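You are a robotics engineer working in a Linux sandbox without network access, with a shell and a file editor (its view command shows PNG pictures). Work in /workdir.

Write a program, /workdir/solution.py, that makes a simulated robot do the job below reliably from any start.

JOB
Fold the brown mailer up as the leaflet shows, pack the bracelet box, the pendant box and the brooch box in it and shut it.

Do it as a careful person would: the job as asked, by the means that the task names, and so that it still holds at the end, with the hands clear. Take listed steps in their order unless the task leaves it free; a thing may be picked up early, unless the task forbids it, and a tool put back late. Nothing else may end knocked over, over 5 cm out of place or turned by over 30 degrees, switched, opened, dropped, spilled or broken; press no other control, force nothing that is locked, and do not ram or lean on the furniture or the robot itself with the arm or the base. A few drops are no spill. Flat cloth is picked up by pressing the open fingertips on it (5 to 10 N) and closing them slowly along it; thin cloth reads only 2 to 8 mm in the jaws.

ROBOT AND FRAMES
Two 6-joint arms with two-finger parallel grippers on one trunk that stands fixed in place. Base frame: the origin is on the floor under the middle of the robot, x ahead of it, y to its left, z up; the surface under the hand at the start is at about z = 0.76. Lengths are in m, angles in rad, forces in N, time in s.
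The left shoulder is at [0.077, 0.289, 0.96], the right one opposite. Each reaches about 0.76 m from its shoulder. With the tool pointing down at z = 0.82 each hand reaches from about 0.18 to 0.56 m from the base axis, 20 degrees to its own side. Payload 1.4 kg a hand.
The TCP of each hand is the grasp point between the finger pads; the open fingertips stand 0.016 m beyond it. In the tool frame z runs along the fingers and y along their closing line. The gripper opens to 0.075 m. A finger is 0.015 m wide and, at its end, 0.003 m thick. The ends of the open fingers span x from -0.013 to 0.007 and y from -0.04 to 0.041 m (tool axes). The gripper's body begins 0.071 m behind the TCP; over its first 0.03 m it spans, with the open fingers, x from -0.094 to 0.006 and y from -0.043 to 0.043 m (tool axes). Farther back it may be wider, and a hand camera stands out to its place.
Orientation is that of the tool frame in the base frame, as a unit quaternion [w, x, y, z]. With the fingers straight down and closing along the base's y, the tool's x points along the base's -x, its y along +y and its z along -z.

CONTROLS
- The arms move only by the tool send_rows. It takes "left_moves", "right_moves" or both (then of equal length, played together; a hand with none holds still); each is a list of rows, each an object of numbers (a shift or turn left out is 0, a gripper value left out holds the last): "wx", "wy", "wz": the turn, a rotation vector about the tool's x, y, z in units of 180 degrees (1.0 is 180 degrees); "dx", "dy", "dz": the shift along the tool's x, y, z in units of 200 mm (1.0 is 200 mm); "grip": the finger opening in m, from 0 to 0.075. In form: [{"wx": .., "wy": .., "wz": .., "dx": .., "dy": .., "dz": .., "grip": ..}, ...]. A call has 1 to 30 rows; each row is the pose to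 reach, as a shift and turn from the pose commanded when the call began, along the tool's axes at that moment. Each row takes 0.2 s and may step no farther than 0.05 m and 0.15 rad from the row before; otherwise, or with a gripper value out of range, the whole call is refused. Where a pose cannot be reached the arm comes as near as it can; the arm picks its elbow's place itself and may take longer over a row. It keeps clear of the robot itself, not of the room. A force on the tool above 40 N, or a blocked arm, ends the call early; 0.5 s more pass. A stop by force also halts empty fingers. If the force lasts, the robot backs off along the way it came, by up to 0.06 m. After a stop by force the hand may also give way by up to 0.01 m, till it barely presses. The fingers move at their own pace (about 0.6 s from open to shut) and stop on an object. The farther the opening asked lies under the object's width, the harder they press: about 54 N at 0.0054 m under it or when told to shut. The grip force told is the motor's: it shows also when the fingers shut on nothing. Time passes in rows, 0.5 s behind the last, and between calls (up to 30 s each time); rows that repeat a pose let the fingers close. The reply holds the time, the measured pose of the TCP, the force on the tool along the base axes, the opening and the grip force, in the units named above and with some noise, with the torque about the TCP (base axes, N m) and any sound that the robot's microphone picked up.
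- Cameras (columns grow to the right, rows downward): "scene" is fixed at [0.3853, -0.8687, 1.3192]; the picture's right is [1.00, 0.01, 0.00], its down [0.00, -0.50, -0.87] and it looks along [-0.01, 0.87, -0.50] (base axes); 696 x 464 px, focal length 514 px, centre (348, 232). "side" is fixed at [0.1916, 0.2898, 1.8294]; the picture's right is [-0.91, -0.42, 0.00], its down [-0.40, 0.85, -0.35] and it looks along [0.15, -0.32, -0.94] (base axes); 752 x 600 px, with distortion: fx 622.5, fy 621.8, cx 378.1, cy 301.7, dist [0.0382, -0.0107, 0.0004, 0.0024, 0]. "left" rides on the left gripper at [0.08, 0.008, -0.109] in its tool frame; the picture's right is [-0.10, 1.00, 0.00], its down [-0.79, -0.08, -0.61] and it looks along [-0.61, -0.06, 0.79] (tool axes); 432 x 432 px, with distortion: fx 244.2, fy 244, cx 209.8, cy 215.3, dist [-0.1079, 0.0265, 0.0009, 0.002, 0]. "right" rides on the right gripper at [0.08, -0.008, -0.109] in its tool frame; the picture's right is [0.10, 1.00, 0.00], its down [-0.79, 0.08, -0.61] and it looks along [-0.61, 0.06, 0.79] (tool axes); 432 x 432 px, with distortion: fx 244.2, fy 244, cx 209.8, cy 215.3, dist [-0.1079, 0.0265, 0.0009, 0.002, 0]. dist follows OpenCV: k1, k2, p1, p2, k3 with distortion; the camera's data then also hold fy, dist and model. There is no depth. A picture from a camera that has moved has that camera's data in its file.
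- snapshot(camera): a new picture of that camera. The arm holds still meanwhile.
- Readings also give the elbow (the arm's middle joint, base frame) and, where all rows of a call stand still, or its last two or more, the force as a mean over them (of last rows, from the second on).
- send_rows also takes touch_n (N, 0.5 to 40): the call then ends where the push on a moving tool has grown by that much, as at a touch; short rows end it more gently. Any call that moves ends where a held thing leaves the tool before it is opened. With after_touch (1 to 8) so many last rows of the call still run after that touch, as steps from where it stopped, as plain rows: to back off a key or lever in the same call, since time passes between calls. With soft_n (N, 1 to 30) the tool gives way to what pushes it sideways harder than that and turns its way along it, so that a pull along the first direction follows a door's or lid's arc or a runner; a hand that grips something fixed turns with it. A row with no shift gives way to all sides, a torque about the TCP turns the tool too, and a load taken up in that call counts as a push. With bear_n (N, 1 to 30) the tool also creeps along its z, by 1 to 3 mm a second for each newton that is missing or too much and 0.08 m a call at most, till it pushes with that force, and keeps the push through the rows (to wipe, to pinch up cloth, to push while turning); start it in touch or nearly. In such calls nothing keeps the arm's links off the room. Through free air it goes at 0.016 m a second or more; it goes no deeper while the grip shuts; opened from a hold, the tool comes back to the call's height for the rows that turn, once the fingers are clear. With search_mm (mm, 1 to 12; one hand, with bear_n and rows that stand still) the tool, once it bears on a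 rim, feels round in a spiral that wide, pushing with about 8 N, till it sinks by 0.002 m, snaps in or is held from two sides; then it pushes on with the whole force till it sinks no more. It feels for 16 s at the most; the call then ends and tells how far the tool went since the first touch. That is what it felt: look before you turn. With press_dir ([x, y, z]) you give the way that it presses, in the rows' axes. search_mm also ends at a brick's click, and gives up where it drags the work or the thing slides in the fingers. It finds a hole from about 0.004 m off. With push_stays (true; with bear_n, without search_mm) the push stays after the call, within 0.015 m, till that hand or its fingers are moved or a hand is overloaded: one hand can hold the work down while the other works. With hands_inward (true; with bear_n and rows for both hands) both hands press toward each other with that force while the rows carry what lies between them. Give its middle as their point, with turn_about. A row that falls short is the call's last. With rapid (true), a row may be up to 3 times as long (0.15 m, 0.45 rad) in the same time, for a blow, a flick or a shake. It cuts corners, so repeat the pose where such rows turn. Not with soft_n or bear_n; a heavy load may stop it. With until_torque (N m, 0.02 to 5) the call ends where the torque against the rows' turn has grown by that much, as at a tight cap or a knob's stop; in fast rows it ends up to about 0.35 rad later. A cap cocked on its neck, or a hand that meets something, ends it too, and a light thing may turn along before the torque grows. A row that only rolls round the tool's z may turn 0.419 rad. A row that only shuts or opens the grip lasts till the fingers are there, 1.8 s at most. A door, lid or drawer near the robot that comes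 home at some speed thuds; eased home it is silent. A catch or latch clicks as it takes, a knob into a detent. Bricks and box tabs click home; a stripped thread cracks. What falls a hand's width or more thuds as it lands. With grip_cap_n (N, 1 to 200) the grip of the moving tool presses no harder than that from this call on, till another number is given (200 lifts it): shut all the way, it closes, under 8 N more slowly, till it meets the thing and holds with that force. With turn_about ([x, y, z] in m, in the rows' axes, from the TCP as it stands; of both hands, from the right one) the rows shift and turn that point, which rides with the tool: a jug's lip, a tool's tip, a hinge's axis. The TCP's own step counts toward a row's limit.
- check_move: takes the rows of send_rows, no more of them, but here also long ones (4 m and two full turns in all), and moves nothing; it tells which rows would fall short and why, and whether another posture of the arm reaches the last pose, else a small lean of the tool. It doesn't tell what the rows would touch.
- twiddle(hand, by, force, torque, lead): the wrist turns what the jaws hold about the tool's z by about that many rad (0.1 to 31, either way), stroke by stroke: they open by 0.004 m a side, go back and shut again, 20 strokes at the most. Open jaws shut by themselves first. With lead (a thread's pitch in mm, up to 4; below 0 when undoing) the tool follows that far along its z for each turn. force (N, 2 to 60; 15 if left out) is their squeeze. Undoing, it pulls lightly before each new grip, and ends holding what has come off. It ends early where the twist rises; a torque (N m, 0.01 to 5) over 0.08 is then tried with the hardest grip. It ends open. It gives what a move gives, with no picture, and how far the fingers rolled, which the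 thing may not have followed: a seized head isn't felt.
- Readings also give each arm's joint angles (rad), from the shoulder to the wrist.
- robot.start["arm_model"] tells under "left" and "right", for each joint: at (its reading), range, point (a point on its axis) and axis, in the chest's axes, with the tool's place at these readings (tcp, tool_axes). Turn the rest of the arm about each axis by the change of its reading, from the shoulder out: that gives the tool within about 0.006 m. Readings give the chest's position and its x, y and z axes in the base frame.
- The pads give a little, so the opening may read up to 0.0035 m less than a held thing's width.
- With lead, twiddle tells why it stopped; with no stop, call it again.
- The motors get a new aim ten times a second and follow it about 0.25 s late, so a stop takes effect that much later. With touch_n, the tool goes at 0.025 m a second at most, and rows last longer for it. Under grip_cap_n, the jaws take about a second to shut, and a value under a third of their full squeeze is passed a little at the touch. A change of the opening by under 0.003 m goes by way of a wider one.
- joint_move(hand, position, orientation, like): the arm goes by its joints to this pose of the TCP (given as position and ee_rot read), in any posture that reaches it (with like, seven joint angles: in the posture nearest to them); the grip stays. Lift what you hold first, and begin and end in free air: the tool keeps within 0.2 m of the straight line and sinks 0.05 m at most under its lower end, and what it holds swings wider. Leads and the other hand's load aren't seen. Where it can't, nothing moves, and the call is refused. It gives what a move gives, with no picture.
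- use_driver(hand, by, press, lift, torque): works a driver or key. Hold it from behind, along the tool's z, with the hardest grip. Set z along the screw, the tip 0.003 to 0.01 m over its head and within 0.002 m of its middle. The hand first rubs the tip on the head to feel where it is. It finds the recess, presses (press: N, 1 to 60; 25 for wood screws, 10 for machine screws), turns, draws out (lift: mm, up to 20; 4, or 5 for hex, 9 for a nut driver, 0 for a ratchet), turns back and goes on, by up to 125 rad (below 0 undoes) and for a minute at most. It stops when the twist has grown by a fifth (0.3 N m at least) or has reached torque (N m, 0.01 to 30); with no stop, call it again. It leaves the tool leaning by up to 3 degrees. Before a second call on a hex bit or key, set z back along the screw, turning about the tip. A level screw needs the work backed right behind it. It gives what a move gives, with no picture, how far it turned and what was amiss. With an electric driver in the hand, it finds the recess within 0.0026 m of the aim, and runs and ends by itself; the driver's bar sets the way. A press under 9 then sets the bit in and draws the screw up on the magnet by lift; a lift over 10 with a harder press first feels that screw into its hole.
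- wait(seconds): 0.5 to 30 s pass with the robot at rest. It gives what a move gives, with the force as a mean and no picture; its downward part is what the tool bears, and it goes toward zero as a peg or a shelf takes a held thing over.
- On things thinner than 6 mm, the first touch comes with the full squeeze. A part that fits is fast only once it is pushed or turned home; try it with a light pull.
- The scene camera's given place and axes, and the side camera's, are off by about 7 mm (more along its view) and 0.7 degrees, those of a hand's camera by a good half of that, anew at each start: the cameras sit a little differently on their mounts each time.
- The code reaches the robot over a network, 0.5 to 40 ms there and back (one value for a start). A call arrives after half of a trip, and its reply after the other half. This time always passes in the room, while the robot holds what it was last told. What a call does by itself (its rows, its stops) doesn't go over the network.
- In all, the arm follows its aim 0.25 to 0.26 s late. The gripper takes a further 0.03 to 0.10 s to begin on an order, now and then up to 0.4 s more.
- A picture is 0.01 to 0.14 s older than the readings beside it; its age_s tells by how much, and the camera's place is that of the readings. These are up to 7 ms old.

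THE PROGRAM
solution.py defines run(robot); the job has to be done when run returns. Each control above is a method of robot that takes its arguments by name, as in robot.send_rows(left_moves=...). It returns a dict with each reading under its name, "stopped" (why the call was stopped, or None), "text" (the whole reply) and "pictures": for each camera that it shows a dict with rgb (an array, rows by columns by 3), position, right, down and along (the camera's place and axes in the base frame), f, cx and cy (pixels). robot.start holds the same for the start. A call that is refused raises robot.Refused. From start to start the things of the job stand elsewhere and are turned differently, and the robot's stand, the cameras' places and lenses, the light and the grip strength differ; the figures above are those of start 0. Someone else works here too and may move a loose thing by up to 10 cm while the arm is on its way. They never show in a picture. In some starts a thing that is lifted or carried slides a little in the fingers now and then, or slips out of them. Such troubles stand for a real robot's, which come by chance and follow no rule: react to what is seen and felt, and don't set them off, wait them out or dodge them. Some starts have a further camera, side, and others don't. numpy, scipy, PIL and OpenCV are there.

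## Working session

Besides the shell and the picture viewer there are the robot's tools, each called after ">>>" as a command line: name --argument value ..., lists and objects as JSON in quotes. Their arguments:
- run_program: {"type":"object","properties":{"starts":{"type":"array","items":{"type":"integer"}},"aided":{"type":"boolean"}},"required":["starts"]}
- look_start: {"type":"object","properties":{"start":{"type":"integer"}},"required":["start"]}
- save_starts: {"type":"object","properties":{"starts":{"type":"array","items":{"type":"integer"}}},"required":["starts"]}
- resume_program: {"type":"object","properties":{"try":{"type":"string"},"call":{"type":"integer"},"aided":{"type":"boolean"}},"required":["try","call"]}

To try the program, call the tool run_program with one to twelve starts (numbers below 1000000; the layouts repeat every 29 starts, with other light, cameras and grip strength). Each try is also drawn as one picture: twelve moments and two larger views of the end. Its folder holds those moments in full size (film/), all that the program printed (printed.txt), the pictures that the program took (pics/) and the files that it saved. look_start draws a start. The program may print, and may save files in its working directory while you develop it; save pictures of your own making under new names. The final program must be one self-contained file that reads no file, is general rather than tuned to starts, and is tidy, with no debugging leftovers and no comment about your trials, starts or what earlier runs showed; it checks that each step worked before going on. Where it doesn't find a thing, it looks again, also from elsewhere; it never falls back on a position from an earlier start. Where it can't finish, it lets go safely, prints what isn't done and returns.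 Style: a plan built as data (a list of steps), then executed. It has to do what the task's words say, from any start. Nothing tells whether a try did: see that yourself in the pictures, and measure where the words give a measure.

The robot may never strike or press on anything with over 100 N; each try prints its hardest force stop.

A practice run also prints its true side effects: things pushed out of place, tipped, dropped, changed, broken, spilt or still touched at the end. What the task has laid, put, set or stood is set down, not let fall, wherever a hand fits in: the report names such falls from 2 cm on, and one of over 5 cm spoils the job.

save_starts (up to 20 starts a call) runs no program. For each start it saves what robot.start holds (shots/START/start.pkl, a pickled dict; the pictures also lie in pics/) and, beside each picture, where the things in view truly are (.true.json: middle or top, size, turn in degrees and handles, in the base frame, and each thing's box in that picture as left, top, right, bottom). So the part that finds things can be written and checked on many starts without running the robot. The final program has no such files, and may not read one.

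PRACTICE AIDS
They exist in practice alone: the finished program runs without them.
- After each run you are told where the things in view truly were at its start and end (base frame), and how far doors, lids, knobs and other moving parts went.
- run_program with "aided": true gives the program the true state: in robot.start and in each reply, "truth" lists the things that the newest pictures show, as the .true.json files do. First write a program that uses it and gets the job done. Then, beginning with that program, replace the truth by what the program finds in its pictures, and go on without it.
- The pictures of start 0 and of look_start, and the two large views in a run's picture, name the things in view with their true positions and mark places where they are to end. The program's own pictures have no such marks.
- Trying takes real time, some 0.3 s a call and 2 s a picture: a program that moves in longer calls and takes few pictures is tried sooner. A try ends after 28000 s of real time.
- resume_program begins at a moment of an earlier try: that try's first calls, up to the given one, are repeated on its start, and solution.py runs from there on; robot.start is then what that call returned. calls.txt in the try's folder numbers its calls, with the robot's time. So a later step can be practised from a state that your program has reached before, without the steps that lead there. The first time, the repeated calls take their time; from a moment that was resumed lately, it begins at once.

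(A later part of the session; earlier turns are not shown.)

```bash
cd /workdir; cat dev/flow.py; cat dev/harness.py | head -150; cat dev/mk.sh dev/build.sh; cmp solution.py keep/sol_091.py && echo same
```

```text
import sys; sys.path.insert(0,'/workdir/dev')
from harness import *
def run(robot):
    j=Dev(robot)
    def f():
        j.ready();j.save();j.execute(build_plan())
    j.do(f)
import os
os.environ['OMP_NUM_THREADS']=os.environ['OPENBLAS_NUM_THREADS']='1'
import sys,pickle,time,traceback,copy
import sol
from sol import *
np.set_printoptions(precision=1,suppress=True,linewidth=200)
CEN={'floor':(0,0),'front wall':(-101.8,0),'back wall':(102.2,0),'lid':(202.2,0)}
for sd,s in SIGN.items():
    for k,v in {'front ear':(-100.8,135),'back ear':(100.8,135),'outer wall':(0,144),'wall top':(0,182.9),'inner wall':(0,221.2),'lid wing':(203.6,123.8)}.items(): CEN[f'{sd} {k}']=(v[0],v[1]*s)
def pr(*a): print(' '.join(' '.join(map(str,a)).replace('[ ','[').split()).replace('. ',' ').replace('.]',']').replace(' ]',']').replace('-0 ','0 ').replace('-0]','0]'))
def short(k): return ''.join(w[0] for w in k.split())
def describe(T):
    z=T[:3,2];lean=np.degrees(np.arccos(np.clip(-z[2],-1,1)));tw=compass(-z);R=turn(spin(turn(EZ,tw),EY),-lean)@T[:3,:3]
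    return f"r{compass(-R[:,0]):.0f} l{lean:.0f} t{tw:.0f} @{put(T,TIP).round().astype(int)}"
def tdict(r): return {(t['name'].replace('brown mailer ','') if t['name']!='brown mailer' else 'floor'):t for t in r.get('truth') or []}
def tplace(T,ang,guess):
    K=[k for k in T if k in CEN]
    if not K: return np.array(guess,float),0
    Q=np.array([T[k]['centre'] for k in K])*1000;free=[k for k in PANELS if k!='floor' and k not in T and family(k)&set(K)]
    def f(x):
        F=panel_frames({**ang,**dict(zip(free,x[3:]))});return np.r_[(put(placed(*x[:3]),np.array([put(F[k],np.r_[CEN[k],1.4]) for k in K]))-Q).ravel(),(x[2:]-x0[2:])*.01]
    x0=np.r_[guess,[ang.get(k,0) for k in free]];r=least_squares(f,x0,loss='soft_l1',max_nfev=30);ang.update({k:round(v,1) for k,v in zip(free,r.x[3:])});return r.x[:3],np.abs(r.fun).max()
class Spy:
    gauge=np.eye(4)
    def __init__(s,robot,n=0):
        s.r=robot;s.start=robot.start;s.Refused=robot.Refused;s.n=n;s.ang={};s.T={};s.take(robot.start)
    def take(s,r):
        if r.get('truth'): s.T={k:{**t,'centre':put(s.gauge,np.array(t['centre'])*1000)/1000,'yaw':t.get('yaw',0)+compass(s.gauge[:,0])} for k,t in tdict(r).items() if 'centre' in t};s.ang.update({k:t['now'] for k,t in s.T.items() if 'now' in t})
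        for l in r.get('text','').split('\n'):
            if l and not l.startswith(('left','right','chest','clock','stopped in','truth','hardest','stops so')) and not r.get('pictures'): print('   TEXT',s.n,l[:100])
    def __getattr__(s,name):
        def f(**k):
            r=getattr(s.r,name)(**k);s.n+=1;s.take(r);return r
        return f
class Dev(Job):
    def __init__(s,robot,resume=None):
        sys.stdout=open('out.txt','w',buffering=1);s.log=[];s.t0=time.time();s.shown={}
        (Rig if resume else Job).__init__(s,Spy(robot))
        if resume:
            d,n=resume;st=pickle.load(open(f'/workdir/runs/{d}/state{n}.pkl','rb'));s.robot.n=n;s.robot.ang={**st.pop('ang'),**s.robot.ang};s.__dict__.update({'surveyed_at':st['place'],'whim':0,'packed':{},'set_aside':set(),'seen_angles':st['angles'],'latching':None,**st,**({'clicks':Counter(st['latched'])} if type(st['clicks'])==int else {})});s.angles={k:v for k,v in s.angles.items() if k in PANELS};s.robot.gauge=s.gauge;s.robot.take(robot.start)
            if abs(s.reply['clock']-robot.start['clock'])>1 and robot.start['clock']>0:
                a,_=min(pickle.load(open(f'/workdir/runs/{d}/trace.pkl','rb')),key=lambda e:abs(e[1]['clock']-robot.start['clock']));s.reply=robot.start
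                for h,arm in s.arms.items(): arm.aim=a[h];arm.pose=arm.true(arm.ik(a[h]));arm.gap=s.read_gap(h)
    def ready(s):
        """calibrates, or takes the calibration that an earlier run made on this start"""
        st=s.robot.start;s.key='%.4f_%.4f'%tuple(st['pictures']['scene']['position'][:2]);path=f'/workdir/dev/cal/{s.key}.pkl'
        s.number=int(os.getcwd().split('start')[-1])
        if os.path.exists(path):
            c=pickle.load(open(path,'rb'));s.place=c['place'];s.scene_pose=c['scene'];s.gauge=c['gauge'];s.table_edges=c['edges'];s.surveyed_at=s.place
            for h in SIGN: s.arms[h].trim=c[h];s.take_readings_as_aim(h)
        else:
            s.find_blank();pr('found',s.place);s.survey()
            true=np.load('/workdir/dev/poses.npy')[s.number%29]*[1000,1000,57.296]+[0,0,.11];s.gauge=placed(*s.place)@inv(placed(*true));pr('place',s.place,'error',s.place-true)
            for h in SIGN: pr(h,(s.arms[h].trim-TRIM_MEAN)/(TRIM_SPREAD+1e-9))
            pickle.dump(dict(edges=s.table_edges,place=s.place,scene=s.scene_pose,gauge=s.gauge,number=s.number,**{h:s.arms[h].trim for h in SIGN}),open(path,'wb'))
        s.robot.gauge=s.gauge;import common;np.set_printoptions(precision=1,suppress=True,linewidth=200)
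        s.robot.take({'truth':list(common.load(s.number%29)[1].values())});s.scan_table()
    def view(s,cam):
        v=Job.view(s,cam);s.log.append(dict(cam=cam,tag='view',n=s.robot.n,view=copy.copy(v),truth=s.robot.T,ang=dict(s.robot.ang),place=s.place,angles=dict(s.angles)));return v
    def save(s,tag=''):
        st={k:v for k,v in s.__dict__.items() if k not in('robot','log','t0','shown')};st['ang']=s.robot.ang
        pickle.dump(st,open(f'state{s.robot.n}.pkl','wb'));pr(f'== {s.robot.n} t{s.reply["clock"]:.0f}',s.place.round(),' '.join(f'{short(k)}={v:.0f}' for k,v in s.angles.items() if abs(v-s.told.get(k,0))>3.5));s.told={k:v if abs(v-s.told.get(k,0))>3.5 else s.told.get(k,0) for k,v in s.angles.items()}
    def snap(s,cam,tag=''):
        if cam=='side':
            if 'side' in s.robot.start['pictures']: s.robot.snapshot(camera=cam)
        else: s.view(cam)
    def trueboxes(s,T):
        for k in BOX_SIZES:
            if k in T: s.boxes[k]=pose(turn(EZ,T[k]['yaw']+(90 if T[k]['size'][1]>T[k]['size'][0]+.005 else 0)),np.array(T[k]['centre'])*1000)
    def peek(s,cam): s.snap(cam,'peek')
    def truelook(s,cams=('side','scene')):
        for c in cams: s.snap(c,'look')
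        if os.getcwd().startswith('/tmp'): return
        s.trueboxes(s.robot.T);tplace(s.robot.T,s.robot.ang,s.place);s.angles.update(s.robot.ang);s.place,e=tplace(s.robot.T,s.robot.ang,s.place);s.note('look')
    def look(s,creases=()):
        if os.getcwd().startswith('/tmp'):
            for h in SIGN:
                with suppress(Failed): s.stand_by(h)
            s.packed={k:inv(s.frame)@w for k,w in s.boxes.items() if s.erected() and s.at_tray(k)};return s.save()
        try: Job.look(s,creases)
        finally: s.log[-1]['creases']=creases
        T={k:v for e in s.log[-3:] for k,v in e['truth'].items()};A={**s.angles,**{k:t['now'] for k,t in T.items() if 'now' in t and k in PANELS}};p,_=tplace(T,dict(A),s.place)
        bad=[f'{short(k)} {s.angles[k]:.0f}/{v:.0f}' for k,v in A.items() if abs(v-s.angles[k])>(9 if 'ear' in k else 12 if 'top' in k or 'inner' in k else 5)]
        bad+=[f"{k[:4]} {(s.boxes[k][:3,3]-T[k]['centre']*1000).round()}" for k in s.boxes if k in T and s.at_tray(k) and norm(s.boxes[k][:3,3]-T[k]['centre']*1000)>7]
        if bad or np.abs((p-s.place)*(1,1,3)).max()>4 or s.fit.agreement<.84 or s.fit.amiss: pr('  SEEN',(s.place-p).round(),'%.2f'%s.fit.agreement,*bad,*['?'+short(k) for k in s.fit.amiss])
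        s.save()
    def spot(s,name,*a):
        r=Job.spot(s,name,*a);B=dict(s.boxes);s.trueboxes(s.robot.T);m=90 if 'broo' in name else 180
        if name in B and name in s.robot.T: e=inv(s.boxes[name])@B[name];pr('  spot',name[:4],r,e[:2,3].round(),round((compass(e[:,0])+m/2)%m-m/2))
        else: pr('  spot',name[:4],r)
        s.boxes=B;return r
    def note(s,tag,side=None,want=None):
        R=s.robot;p,e=tplace(R.T,R.ang,s.place);d=inv(s.frame)@placed(*p);o=f'{R.n} {tag}'
        if side:
            tip=put(s.hand(side),TIP);o+=f' {side[0]} tip{tip.round()} F{s.read_force(side).round()}'+(f' gap {s.read_gap(side):.1f}' if abs(s.read_gap(side)-s.arms[side].gap)>1.5 or tag.startswith('grip') else '')
            if want is not None: o+=f' lag{tip-put(want,TIP)}'
        ch={short(k):v for k,v in R.ang.items() if abs(v-s.shown.get(k,0))>.7};s.shown.update({k:v for k,v in R.ang.items() if short(k) in ch})
        pr(o,' '.join(f'{k}={v}' for k,v in ch.items()),(f'off{np.r_[d[:2,3],p[2]-s.place[2]]}' if np.abs(np.r_[d[:2,3],2*(p[2]-s.place[2])]).max()>1 else '')+(f' e{e:.0f}' if e>2 else '')+(f' TILT {R.T["floor"]["tilt"]}' if R.T.get('floor',{}).get('tilt') else ''))
    def choose(s,*a,**k):
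        o=Job.choose(s,*a,**k)
        if sys._getframe(1).f_code.co_name!='stand_by': print('  plan %.2f %.2f'%s.cramp,' | '.join(x.side[0]+' '+describe(x.poses[min(1,len(x.poses)-1)]) for x in o),*(['->',describe(s.frame@o[0].poses[-1])] if sys._getframe(1).f_code.co_name=='plan_carry' else []))
        return o
    def play(s,*a,**k):
        try: Job.play(s,*a,**k)
        finally: s.trace.append(({h:s.arms[h].aim for h in SIGN},{k:v for k,v in s.reply.items() if k not in('pictures','truth','text')}))
    trace=[];told={}
    def do(s,f):
        try: f()
        except Failed as e: print('FAILED',s.robot.n,str(e)[:110],[f.name for f in traceback.extract_tb(e.__traceback__)][2:5])
        except Exception: traceback.print_exc(file=sys.stdout,limit=-3)
        print(f'end clock {s.reply["clock"]:.0f} real {time.time()-s.t0:.0f} cpu {time.process_time():.0f}')
        pickle.dump(s.log,open('log.pkl','wb'));pickle.dump(s.trace,open('trace.pkl','wb'))
    def show(s): pr(s.place,' '.join(f'{short(k)}={v:.0f}' for k,v in s.angles.items() if abs(v)>2))
    def need(s,*c):
        for k,lo,hi in c:
            if not lo<=s.angles[k]<=hi and not os.getcwd().startswith('/tmp'): raise Failed(f'{k} is {s.angles[k]}')
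def full(j):
    R=j.robot;K=[k for k in R.T if k in CEN];Q=put(inv(j.frame),np.array([R.T[k]['centre'] for k in K])*1000);F=panel_frames({**j.angles,**R.ang});P=np.array([put(F[k],np.r_[CEN[k],1.4]) for k in K])
    x=least_squares(lambda x:(put(nudge(x),P)-Q).ravel(),np.zeros(6));g=inv(nudge(x.x)@F['tuck flap'])@j.hand('right')
    pr('     rot',np.degrees(x.x[:3]),'pos',x.x[3:],'res %.1f'%np.abs(x.fun).max(),'pad in flap',put(g,PAD)-(267,0,1.4),'z',10*g[:3,2],'y',10*g[:3,1],'tip',put(F['tuck flap'],(331,0,1.4)),'tuck flap' in K)
# usage: mk.sh rundir state <<body
{ echo "import sys; sys.path.insert(0,'/workdir/dev')
from harness import *
def run(robot):
    j=Dev(robot,('$1',$2))
    def f():"; sed 's/^/        /'; echo "    j.do(f)"; } > /workdir/solution.py; sh /workdir/dev/build.sh
cat /workdir/src/[a-z]_*.py > /workdir/dev/sol.py
same
```

```bash
cd /workdir; ls runs/091_start589/pics | sed -n '1,400p' | grep png | tr '\n' ' ' | tail -c 1800; echo; grep -n -c . runs/091_start589/calls.txt; sed -n 215,285p src/e_strokes.py
```

```text
png 027_left.png 029_left.png 032_left.png 034_left.png 037_left.png 039_left.png 042_left.png 046_right.png 048_right.png 050_right.png 053_right.png 055_right.png 057_right.png 060_right.png 062_right.png 065_right.png 067_right.png 070_right.png 072_right.png 075_right.png 077_right.png 079_right.png 082_scene.png 083_scene.png 085_right.png 087_right.png 090_right.png 092_left.png 095_right.png 109_left.png 110_right.png 111_scene.png 114_right.png 128_left.png 129_right.png 130_scene.png 132_right.png 146_left.png 147_right.png 148_scene.png 172_left.png 173_right.png 174_scene.png 199_left.png 200_right.png 201_scene.png 231_left.png 232_right.png 233_scene.png 251_left.png 252_right.png 253_scene.png 282_left.png 283_right.png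 284_scene.png 303_left.png 304_right.png 305_scene.png 329_left.png 330_right.png 331_scene.png 354_left.png 355_right.png 356_scene.png 382_left.png 383_right.png 384_scene.png 418_left.png 419_right.png 420_scene.png 446_left.png 447_right.png 448_scene.png 478_left.png 479_right.png 480_scene.png 489_left.png 490_right.png 491_scene.png 493_right.png 505_left.png 506_right.png 507_scene.png 509_right.png 517_left.png 518_right.png 519_scene.png 521_right.png 529_left.png 530_right.png 531_scene.png 533_right.png 541_left.png 542_right.png 543_scene.png 545_right.png 553_left.png 554_right.png 555_scene.png 557_right.png 565_left.png 566_right.png 567_scene.png 569_right.png 577_left.png 578_right.png 579_scene.png 581_right.png 589_left.png 590_right.png 591_scene.png 593_right.png 605_left.png 606_right.png 607_scene.png 609_right.png 621_left.png 622_right.png 623_scene.png 643_left.png 644_right.png 645_scene.png 661_left.png 662_right.png 663_scene.png 679_left.png 680_right.png 681_scene.png 696_left.png 697_right.png 698_scene.png 
653


def lid_pressing(side, angles):
    """Shut fingertips keep the half-shut lid's hinge down and go along with it; then they move out and press it home."""
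    lean, radii, above, pushes = np.array(
        [(52, 28, 40, 0), (52, 28, 0, 6), (54, 28, 0, 6), (60, 28, 0, 6), (64, 28, 0, 6), (67, 28, 0, 5),
         (67, 28, 25, 0), (67, 90, 20, 0), (67, 90, 0, 2), (74, 90, 0, 3), (82, 90, 0, 3), (91, 90, 0, 7)]).T
    swings = {"lid": lean + 90 - angles["back wall"], "tuck flap": 92}
    points = on_face("lid", {**angles, **swings}, radii, 25 * SIGN[side], 2.5) + np.outer(above, EZ)
    roll, lean, towards = choices(range(-135, 181, 45), (0, 15, 30), range(0, 360, 30))[..., None]
    return Stroke(side, tip_at(pointing(roll, lean, towards), points), (lean[:, 0] / 50) ** 2, 0,
                  -np.outer(pushes, EZ), swings, ("lid",))


def carrying(side, name, origin, targets, costs, lift, askew):
    """Grips a box across its width, and sets it down at one of the targets; one gripped askew turns square in the fingers."""
    length, width, height = BOX_SIZES[name]
    alike = symmetries(name)
    grips = np.r_[choices((-20, 0, 10, 17, 24, 32, 45), (0, min(length / 2 - 22, 14)), [4]).T, [(52, length / 2 - 10, 8)]]
    first, flip, target, grip = choices(range(len(alike)), (0, 180), range(len(targets)), range(len(grips))).astype(int)
    slant, along, up = grips[grip].T
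    met, held = (tip_at(turn(EZ, yaw) @ pointing(0, slant, 180), np.c_[-along, 0 * up, up - height / 2]) for yaw in (askew, 0))
    pick, drop = origin @ alike[first] @ met, targets[target] @ pose(turn(EZ, flip)) @ held
    poses = pose(p=np.outer((60, 0, lift, lift, 30, 0), EZ)) @ np.stack([pick] * 3 + [drop] * 3, 1)
    return Stroke(side, poses, ((slant - 10) / 40) ** 2 + along / 100 + costs[target],
                  width + np.array([21, 21, 4, 4, 4, 4]), touches=(name, "floor", "table"))


def pulling(side, name, first, last):
    """The pads' ends bear on a box's top and draw its middle from the first point to the last."""
    points = np.array([first, first, first, last, last, last]) + np.outer((45, 13, 11, 11, 13, 45), EZ)
    lean, towards, nearer = choices(range(10, 38, 9), range(140, 241, 10), (0, 10, 15))[..., None]
    forces = np.outer((0, 0, -6, -6, 0, 0), EZ) + np.outer((0, 0, 1, 2.5, 0, 0), unit(last - first))
    poses = tip_at(pointing(towards - 180, lean, towards), points + spin(turn(EZ, towards), EX) * nearer[..., None])
    return Stroke(side, poses, ((lean / 60) ** 2 + nearer / 20)[:, 0], 0, forces, touches=(name, "table"))


def nudging(side, name, where, way):
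    """Shut fingers go down between a box and the tray's wall and push the box that way."""
    inward, corners = unit(way), box_corners(name, where)
    edge = corners[np.argsort(corners @ inward)[:4]].mean(0) * (1, 1, 0) + (corners[:, 2].min() + 8) * EZ
    start = np.clip(edge - 8 * inward, (-60, -95, 9), (60, 95, 60))
    points = np.array([start, start, edge + way - 3 * inward, start, start]) + np.outer((90, 0, 0, 20, 90), EZ)
    flip, lean, slant = choices((0, 180), range(10, 36, 5), range(-30, 31, 10))[..., None]
    axes = turn(inward, slant) @ pointing(compass(inward) + 90 + flip, lean, compass(inward))
    return Stroke(side, tip_at(axes, points), ((lean / 40) ** 2 + (slant / 30) ** 2)[:, 0],
                  touches=(name, "floor", "front wall", "left inner wall", "right inner wall"))


def berths(name, others):
    """Places for a box in the tray and their costs; it is tilted a little, so that the fingers stay clear of the wall."""
    length, width, height = BOX_SIZES[name]
    end = min(51, 84 - length / 2)
    spots = np.r_[[(*BERTHS[name], 0)], choices((-24, 0, 26), np.linspace(-end, end, 5), (0, 22, 41)).T]
    level = pose(turn(EZ, 90), spots + (CARD + height / 2) * EZ)
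    middle = put(level[:, None], box_points(name) * (1, 1, 0))
    room = np.min([distance_to_box(middle, *other).min(1) for other in others.items()] + [np.full(len(spots), 99)], 0)
    spot = spots[(tight(room, 0, 4) + norm((spots - spots[0]) / (90, 250, 25))).argmin()]
    tilt = np.array([6, 9, 12, 15, 18.0])
    rise = (height * np.cos(np.radians(tilt)) + width * np.sin(np.radians(tilt))) / 2
    return pose(turn(EY, -np.sign(spot[0]) * tilt) @ turn(EZ, 90), spot + np.outer(CARD + rise, EZ)), (tilt / 20) ** 2


def viewing(side, camera, target, bearing, lean, distance):
    """Poses in which the hand's camera has the target in the part of its picture that the fingers leave free."""
    roll, more_lean, aside, farther = choices(range(-90, 91, 15), range(-20, 21, 10), range(-45, 46, 15), (0, -40, -80))
    poses = tip_at(pointing(roll, lean + more_lean, bearing + aside), target, put(camera, np.outer(distance + farther, SIGHT)))
    cost = (roll / 90) ** 2 + (more_lean / 20) ** 2 + (aside / 40) ** 2 + (farther / 60) ** 2
    return Stroke(side, poses[:, None], cost, WIDE)
```

```bash
cd /workdir; python3 - <<'E'
import cv2,numpy as np
d='runs/091_start589/pics/'
L=['509_right','521_right','581_right','593_right','518_right','519_scene']
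ims=[cv2.resize(cv2.imread(d+n+'.png'),(432,432)) for n in L]
cv2.imwrite('tmp/a.png',np.vstack([np.hstack(ims[:3]),np.hstack(ims[3:])]))
E
sed -n 455,490p runs/091_start589/calls.txt | tr '\n' ';'
```

```text
455 851.9 s send_rows;456 853.5 s send_rows;457 855.8 s send_rows;458 857.3 s send_rows;459 861.1 s send_rows;460 861.2 s snapshot;461 861.2 s snapshot;462 861.3 s snapshot;463 866.5 s send_rows;464 866.6 s snapshot;465 868.0 s send_rows;466 869.5 s send_rows;467 870.2 s send_rows;468 871.6 s send_rows;469 874.1 s send_rows;470 875.8 s send_rows;471 879.3 s send_rows;472 879.3 s snapshot;473 879.4 s snapshot;474 879.4 s snapshot;475 884.3 s send_rows;476 884.4 s snapshot;477 885.6 s send_rows;478 887.0 s send_rows;479 887.8 s send_rows;480 889.1 s send_rows;481 891.7 s send_rows;482 893.3 s send_rows;483 897.0 s send_rows;484 897.0 s snapshot;485 897.1 s snapshot;486 897.2 s snapshot;487 902.2 s send_rows;488 902.3 s snapshot;489 903.7 s send_rows;490 905.1 s send_rows;
```

View /workdir/tmp/a.png

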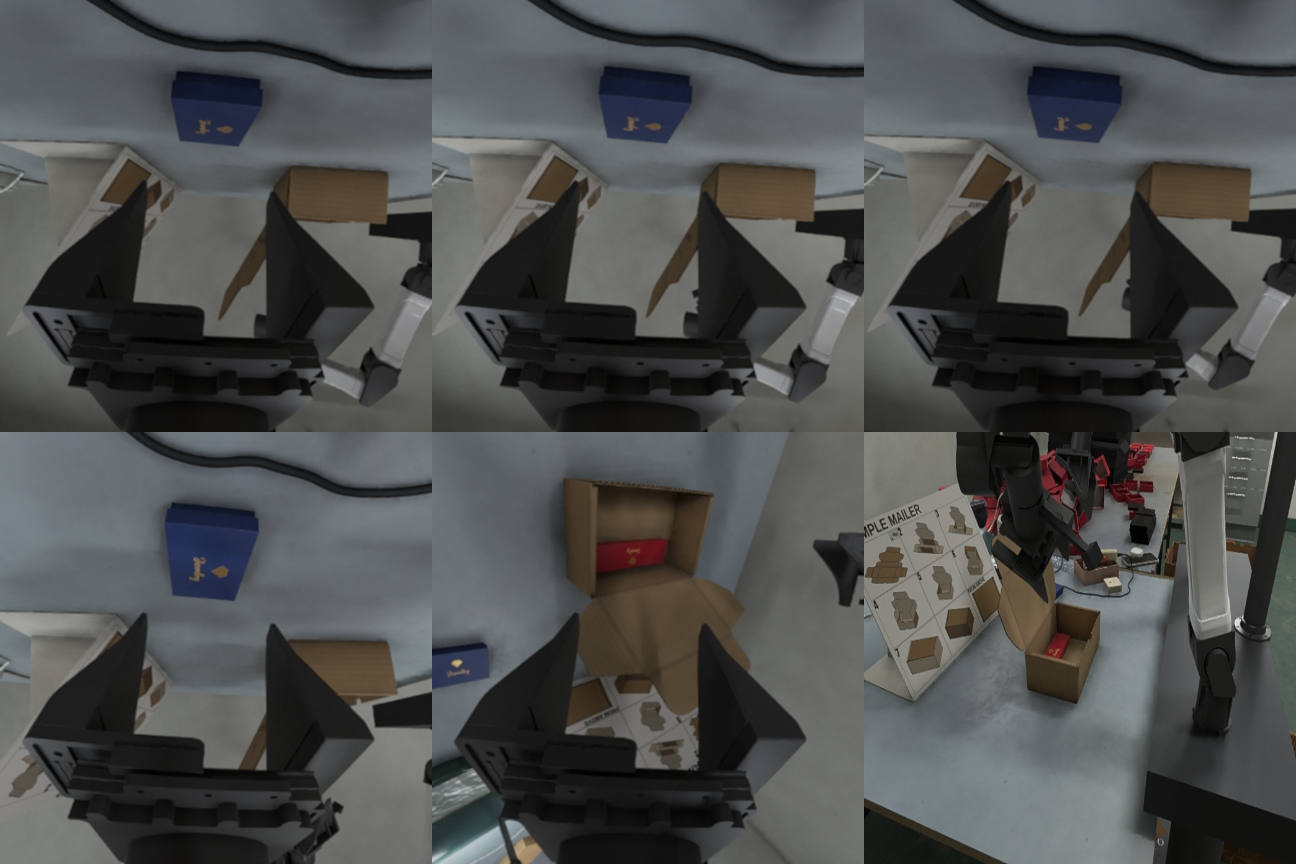

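```bash
cd /workdir; sed 's/j.execute(build_plan())/j.execute(build_plan()[:7])/' dev/flow.py > solution.py; sh dev/build.sh
```

```text
(no output)
```

>>> run_program --starts '[587]' --aided true

```text
start 587: the program ran to its end; ended at 507 s after 267 calls; force stops 0; side effects: none; picture: runs/092_start587/film.png
truly, at the start (base frame, m): brown mailer middle [0.423, 0.034, 0.761], turned -109.0 degrees; bracelet box middle [0.39, -0.381, 0.769], turned -99.0 degrees; brown mailer inside top [0.427, 0.033, 0.763], turned -109.0 degrees; pendant box middle [0.591, -0.266, 0.769], turned 63.0 degrees; brooch box middle [0.476, -0.246, 0.769], turned 68.0 degrees; brown mailer front wall middle [0.327, 0.067, 0.761], turned to 0.0 degrees (shut 90.0, open 0.0); brown mailer right inner wall middle [0.353, -0.175, 0.761], turned to 0.0 degrees (shut 90.0, open 0.0); brown mailer right front ear middle [0.285, -0.062, 0.761], turned to -0.0 degrees (shut 90.0, open 0.0); brown mailer right wall top middle [0.365, -0.139, 0.761], turned to 0.0 degrees (shut 90.0, open 0.0); brown mailer right outer wall middle [0.378, -0.102, 0.761], turned to 0.0 degrees (shut 90.0, open 0.0); brown mailer left front ear middle [0.371, 0.194, 0.761], turned to -0.0 degrees (shut 90.0, open 0.0); brown mailer right back ear middle [0.476, -0.126, 0.761], turned to 0.0 degrees (shut 90.0, open 0.0); brown mailer left outer wall middle [0.469, 0.171, 0.761], turned to 0.0 degrees (shut 90.0, open 0.0); brown mailer back wall middle [0.52, 0.002, 0.761], turned to -0.0 degrees (shut 90.0, open 0.0); brown mailer left wall top middle [0.481, 0.208, 0.761], turned to 0.0 degrees (shut 90.0, open 0.0); brown mailer right lid wing middle [0.577, -0.148,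 0.761], turned to 0.0 degrees (shut 90.0, open 0.0)
truly, at the end (base frame, m): brown mailer middle [0.425, 0.147, 0.762], turned -94.0 degrees; bracelet box middle [0.39, -0.381, 0.769], turned -99.0 degrees; brown mailer inside top [0.429, 0.147, 0.763], turned -94.0 degrees; pendant box middle [0.591, -0.266, 0.769], turned 63.0 degrees; brooch box middle [0.476, -0.246, 0.769], turned 68.0 degrees; brown mailer right lid wing middle [0.533, 0.016, 0.883], turned to 0.1 degrees (shut 90.0, open 0.0); brown mailer left front ear middle [0.395, 0.252, 0.796], turned to 94.7 degrees (shut 90.0, open 0.0); brown mailer right front ear middle [0.381, 0.046, 0.796], turned to 91.4 degrees (shut 90.0, open 0.0); brown mailer left lid wing middle [0.548, 0.263, 0.884], turned to 4.6 degrees (shut 90.0, open 0.0); brown mailer right back ear middle [0.458, 0.039, 0.799], turned to 89.0 degrees (shut 90.0, open 0.0); brown mailer left back ear middle [0.473, 0.25, 0.799], turned to 88.2 degrees (shut 90.0, open 0.0); brown mailer right wall top middle [0.412, -0.035, 0.762], turned to 0.3 degrees (shut 90.0, open 0.0); brown mailer right outer wall middle [0.415, 0.003, 0.761], turned to -0.0 degrees (shut 90.0, open 0.0); brown mailer right inner wall middle [0.409, -0.074, 0.762], turned to -0.0 degrees (shut 90.0, open 0.0); brown mailer left outer wall middle [0.434, 0.291, 0.761], turned to -0.0 degrees (shut 90.0, open 0.0); brown mailer left wall top middle [0.437, 0.329, 0.762], turned to 0.3 degrees (shut 90.0, open 0.0)
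truly, parts that move: brown mailer front wall turns from 90 (shut) to 0 (open) degrees: 0 at the start, 0 to 160.7 on the way, 89.8 at the end; brown mailer right inner wall turns from 90 (shut) to 0 (open) degrees: 0 at the start, 0 to 0 on the way, -0 at the end; brown mailer right front ear turns from 90 (shut) to 0 (open) degrees: -0 at the start, -76.4 to 158.1 on the way, 91.4 at the end; brown mailer right wall top turns from 90 (shut) to 0 (open) degrees: 0 at the start, 0 to 0.4 on the way, 0.3 at the end; brown mailer right outer wall turns from 90 (shut) to 0 (open) degrees: 0 at the start, 0 to 0.2 on the way, -0 at the end; brown mailer left front ear turns from 90 (shut) to 0 (open) degrees: -0 at the start, -76.4 to 163.9 on the way, 94.7 at the end; brown mailer right back ear turns from 90 (shut) to 0 (open) degrees: 0 at the start, -78.8 to 154.3 on the way, 89 at the end; brown mailer left outer wall turns from 90 (shut) to 0 (open) degrees: 0 at the start, 0 to 0.4 on the way, -0 at the end
```

```bash
cd /workdir; cut -c1-190 runs/092_start587/out.txt | head -150
```

```text
found [425.3 23.2 -18.6]
67 misses [0.2 0.3 0.4 0.4 0.4 0.4 0.5 0.5 0.5 0.5 0.5 0.5 0.5 0.5 0.5 0.5 0.6 0.6 0.6 0.6 0.6 0.6 0.6 0.6 0.7 0.7 0.8 1 1 1.1] scene 0.92 off[-6.3 4.3 0.4]
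place [427.9 28.1 -19] error [4.6 -6.1 -0.4]
left [0.4 -1.1 -0.3 -0.5 -1.7 1 -0.2 1.6 -1.7 1.1 0.9 -1.9 -0.4 0.9 0 0.2 -0.3 0.1 0 0.6 0.1 -0.4 -0.2 0]
right [-0.3 -0.3 -0.8 -0.2 -1.1 -0.2 0 0.3 0.4 0.4 -0.1 1 0.4 0.5 0 -0.2 0.3 0.5 0 0.4 0.1 -0.1 -0.8 0]
  plan 0.00 0.00 r r0 l10 t-161 @[ -98 -299  211]
  plan 0.00 0.00 r r0 l10 t-161 @[  31 -244  211]
  plan 0.00 0.25 r r0 l20 t-161 @[ 114 -163  197]
  plan 0.00 0.00 l r0 l10 t-161 @[-327  375  211]
spot brac True [1 2] 0
spot pend True [0 1] 1
spot broo True [0 -1] 0
== 76 t125 [428 28 -19]
  plan 0.00 0.10 l r98 l0 t-180 @[-48 245   3] | r r-37 l0 t-180 @[ -42 -168    3]
91 dragged bw=1.0 off[15.5 -4.1 -4.1]
  plan 0.00 0.00 l r0 l38 t105 @[-42 161 241]
  plan 0.00 0.00 r r-0 l38 t-105 @[ -43 -161  241]
== 96 t162 [396 81 12]
  plan 0.00 0.10 l r92 l0 t-180 @[-15 243   3] | r r-43 l0 t-180 @[ -50 -169    3]
112 dragged off[4.4 -1 -0.8]
  plan 0.00 0.00 l r0 l38 t105 @[-42 161 241]
  plan 0.00 0.00 r r-0 l38 t-105 @[ -43 -161  241]
SEEN [0 0 0] 0.95 ?lfe
== 117 t197 [376 90 21]
117 ## lift a lid wing
  plan 0.00 0.16 r r-90 l28 t-160 @[170   0   4] | l r-0 l6 t90 @[216 140   3]
132 nick -1.8 bw=-0.0 llw=1.2
133 lack [-1.9 2.5]
134 lack [0.4 -4.2]
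135 pry l tip[216 122 51] F[-3 -3 1] lag[-0.1 -3.7 -0.3] llw=36.6
136 creased l tip[216 106 63] F[-1 -1 2] lag[-0.4 -2.1 -1.1] llw=57.0
139 off llw=28.4
  plan 0.00 0.00 l r0 l38 t105 @[-42 161 241]
  plan 0.00 0.00 r r-0 l38 t-105 @[ -43 -161  241]
SEEN [0 0 0] 0.93 ?lfe
== 144 t246 [376 91 21] llw=27
144 ## raise the back wall bw=0.9
  plan 0.00 0.74 r r90 l28 t-160 @[-28   0   4] | l r-0 l63 t90 @[211 146  27]
152 grip l tip[211 124 15] F[0 0 0] gap 2.3 lag[-0.4 0.6 0.1] bw=-0.0 llw=26.8
153 m6 l tip[91 127 140] F[-6 -4 2] gap 2.6 lag[0.4 1 -0.1] fw=1.2 bw=77.9 llw=16.6 l=-6.2 TILT 1
155 m9 l tip[10 129 117] F[-2 -3 -7] gap 2.2 lag[-1.8 1.7 -0.5] bw=134.4 llw=0.9 l=-42.1 off[-1.3 -2 0.2]
161 top l tip[-14 131 84] F[-1 1 -19] gap 2.2 lag[-8.3 4.5 -16] rbe=-78.8 bw=161.5 lbe=-78.8 l=-64.9 off[-1.4 -2.3 0.3]
162 back l tip[56 131 137] F[2 1 0] gap 2.1 lag[-8.3 4.6 -5.2] bw=104.1 lbe=-44.3 llw=-8.9 l=-14.8 off[-0.6 -1.6 0.7]
163 off bw=90.5 llw=4.6 l=-28.4 off[-0.5 -1.7 0.6]
  plan 0.00 0.00 l r0 l38 t105 @[-42 161 241]
  plan 0.00 0.00 r r-0 l38 t-105 @[ -43 -161  241]
SEEN [0 0 0] 0.90 ?lfe
== 170 t303 [376 90 22] bw=90 l=-29 lbe=-46 llw=4 rbe=-46
  plan 0.00 0.25 l r84 l15 t74 @[ 83 171   3] | r r39 l0 t-180 @[ -54 -157    3]
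183 dragged rbe=-43.6 bw=83.2 l=-31.6 off[-3.2 1.7 1.1]
  plan 0.00 0.14 l r-0 l38 t120 @[-76 145 237]
  plan 0.00 0.00 r r-0 l38 t-105 @[ -43 -161  241]
== 188 t336 [421 142 -2] bw=83
188 ## raise the front wall l=-32.6
  plan 0.24 1.18 r r90 l28 t-80 @[ 24 -50   4] | l r90 l6 t-180 @[-118   35    3]
203 nick -2.0 l=-31.8
204 lack [-1.4 -5]
205 pry l tip[-98 38 46] F[5 -1 3] lag[5.8 3.2 0.9] fw=29.3 off[2.2 0.8 -1]
212 top l tip[7 38 27] F[ 2 2 -17] lag[-3.5 2.7 -9.5] fw=160.7 rfe=-76.4 lfe=-76.4 lbe=-43.5 off[2.6 1 -1.2]
213 off fw=95.6 rfe=-42.7 lfe=-42.7 off[2.5 1 -1.2]
  plan 0.00 0.14 l r-0 l38 t120 @[-76 145 237]
  plan 0.00 0.00 r r-0 l38 t-105 @[ -43 -161  241]
== 220 t401 [425 142 -3] fw=96 lfe=-43 rfe=-45
220 ## fold the left ears in off[-1.4 0.7 0.1]
  plan 0.03 0.34 r r-45 l0 t-180 @[   0 -145    3] | l r90 l28 t100 @[128 122  15] | l r20 l36 t120 @[-123  125   28]
229 top l tip[46 66 14] F[1 0 0] lag[1.5 0.4 0.9] lbe=153.1 off[-1.4 0.6 0.1]
231 off lbe=88.3 off[-1.6 0.6 0.1]
234 top l tip[-43 66 11] F[0 -1 0] lag[-1.1 0.2 -0.2] fw=89.6 lfe=163.8 lbe=89.7 off[3.8 -1.5 -1.6]
236 off lfe=94.8 lbe=88.3 off[3.7 -1.4 -1.6]
  plan 0.00 0.14 l r-0 l38 t120 @[-76 145 237]
  plan 0.00 0.00 r r-0 l38 t-105 @[ -43 -161  241]
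== 243 t454 [429 139 -5] fw=90 lfe=97 lbe=90
243 ## fold the right ears in
  plan 0.02 0.17 l r45 l0 t-180 @[  0 145   3] | r r-60 l40 t-90 @[ 128 -122   15] | r r-40 l36 t-120 @[-126 -123   22]
253 top r tip[44 -67 15] F[1 1 0] lag[-0.2 -1.7 1.2] rbe=154.3
255 off rbe=89.1
258 top r tip[-47 -67 10] F[-1 0 1] lag[-4 -1.9 -1.2] rfe=158.1 off[0.7 1.6 0.5]
260 off rfe=91.4 l=-32.7 off[0.8 1.6 0.6]
  plan 0.00 0.14 l r-0 l38 t120 @[-76 145 237]
  plan 0.00 0.00 r r-0 l38 t-105 @[ -43 -161  241]
== 267 t507 [430 141 -4] rfe=87 rbe=87
end clock 507 real 965 cpu 46
```

```bash
cd /workdir; python3 - <<'E'
import cv2,numpy as np,glob
d='runs/091_start587/'
calls=[l.split() for l in open(d+'calls.txt')]
# looks = 3 successive snapshots
looks=[i for i in range(2,len(calls)) if all(calls[i-k][3]=='snapshot' for k in range(3))]
prev=75
for i in looks[:22]:
    print(calls[i][0],calls[i][1],' '.join((f"{float(calls[k][1])-float(calls[k-1][1]):.1f}"+{'send_rows':'','wait':'w','joint_move':'J','snapshot':'s'}[calls[k][3]]) for k in range(prev+1,i-2)));prev=i
L=sorted(glob.glob(d+'pics/*scene.png'))[3:21]
ims=[cv2.putText(cv2.resize(cv2.imread(n),(400,267)),n[-13:-10],(5,20),0,.7,(0,255,255),2) for n in L]
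cv2.imwrite('tmp/a.png',np.vstack([np.hstack(ims[i:i+4]) for i in range(0,16,4)]))
E
```

```text
97 164.0 7.6 1.6 1.1 1.1 1.1 1.3 1.1 2.2 1.5 1.1 1.1 1.1 1.1 5.6 1.5 1.1 4.0 2.8
121 204.4 6.9 1.5 1.1 1.1 1.1 1.1 1.2 1.1 3.1 1.5 1.1 1.2 1.6 0.7 1.5 2.5 0.7 1.5 2.6 3.8 3.4
141 237.4 6.1 1.5 1.1 1.3 1.1 1.2 2.9 1.5 1.1 1.1 1.1 1.2 2.7 1.5 1.1 3.0 3.5
166 285.6 5.9 1.5 1.1 1.1 1.2 1.1 1.1 2.1 1.5 2.4 1.6 1.1 2.0 3.3 2.5 2.9 3.0 1.9 1.9 1.1 2.8 5.1
191 333.1 5.5 1.6 1.1 1.1 1.1 1.1 2.1 1.4 1.3 3.0 1.5 1.2 1.9 3.3 2.5 2.9 3.1 2.0 2.2 1.1 2.8 3.7
218 382.5 5.2 1.5 1.1 1.1 1.1 1.2 1.1 1.1 2.1 1.5 1.2 3.1 1.5 1.1 2.0 3.3 2.5 2.9 3.1 1.9 2.2 1.1 2.8 3.6
239 421.0 6.1 3.5 1.5 1.1 1.2 1.1 1.1 1.5 1.1 2.1 0.9 1.5 2.6 0.7 1.5 2.5 3.2 5.3
266 480.1 6.3 4.3 1.5 1.1 1.6 1.3 1.9 1.7 5.0 2.5 1.4 2.2 1.3 1.3 1.3 1.2 5.5w 3.7 0.7J 0.7 1.5 2.6 4.1 4.3
288 520.5 9.2 1.6 1.1 1.1 1.3 1.1 2.3 1.5 1.1 1.1 1.5 1.1 1.4 1.1 5.3 1.3 1.2 3.4 2.6
309 556.8 6.8 1.5 1.2 1.3 1.1 3.5 1.5 1.1 1.2 1.3 1.1 1.1 1.1 3.4 1.3 1.1 3.6 3.0
321 574.8 3.7 1.5 1.1 1.3 0.7 1.5 2.5 2.0 3.7
348 635.7 5.9 1.5 1.2 2.1 1.5 1.1 1.1 3.6 1.5 1.1 1.1 1.1 2.8 4.1 3.3 2.7 3.3 1.9 5.5w 2.9 2.0 1.3 3.6 4.6
369 670.4 7.2 1.5 1.1 1.1 1.1 1.2 1.5 2.5 1.5 1.1 1.3 1.2 1.1 1.9 1.5 1.1 3.9 2.8
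392 721.2 6.3 1.5 1.2 1.3 1.1 1.1 3.3 4.7 4.5w 2.1 1.7 1.6 4.7 4.5w 2.1 1.7 1.0 1.1 2.4 2.8
421 778.7 5.9 1.6 1.1 1.1 1.1 1.1 1.2 1.1 1.1 1.1 1.1 3.5 4.9 4.5w 2.3 1.5 2.8 4.8 0.8 1.5 2.5 0.7 1.5 2.5 2.9 3.2
440 813.9 8.0 1.5 1.1 1.1 1.3 1.1 3.0 1.5 1.1 1.3 1.1 4.2 1.3 1.1 3.5 3.0
445 817.8 2.0 1.8
463 847.3 6.0 1.5 1.1 1.1 1.1 1.9 1.6 1.1 1.1 1.1 4.1 1.4 1.1 2.9 2.4
488 897.4 7.7 1.5 1.1 1.2 1.1 1.3 1.2 1.1 2.5 3.4 4.5w 1.5 1.5 1.3 3.1 4.5w 1.4 1.5 1.1 1.1 3.9 2.6
509 929.7 5.8 1.5 1.1 1.2 1.1 1.1 1.1 2.3 1.5 1.1 1.2 1.3 1.1 2.9 1.3 1.2 2.6 2.8
534 977.5 3.6 1.5 1.1 1.1 1.1 1.6 1.1 1.7 1.5 1.1 1.2 1.7 3.1 2.5 3.5 4.8 4.5w 3.7 1.1 1.1 2.7 2.4
572 1036.6 4.1 1.5 1.1 1.2 1.1 1.5 2.0 4.1 2.5 1.3 0.7 2.1 0.7 1.7 0.7 0.9 1.5 1.6 0.9 2.1 2.3 0.7 1.5 0.8 2.3 2.3 0.7 1.5 3.1 2.2 1.3 0.9 1.1 2.2 2.8
```

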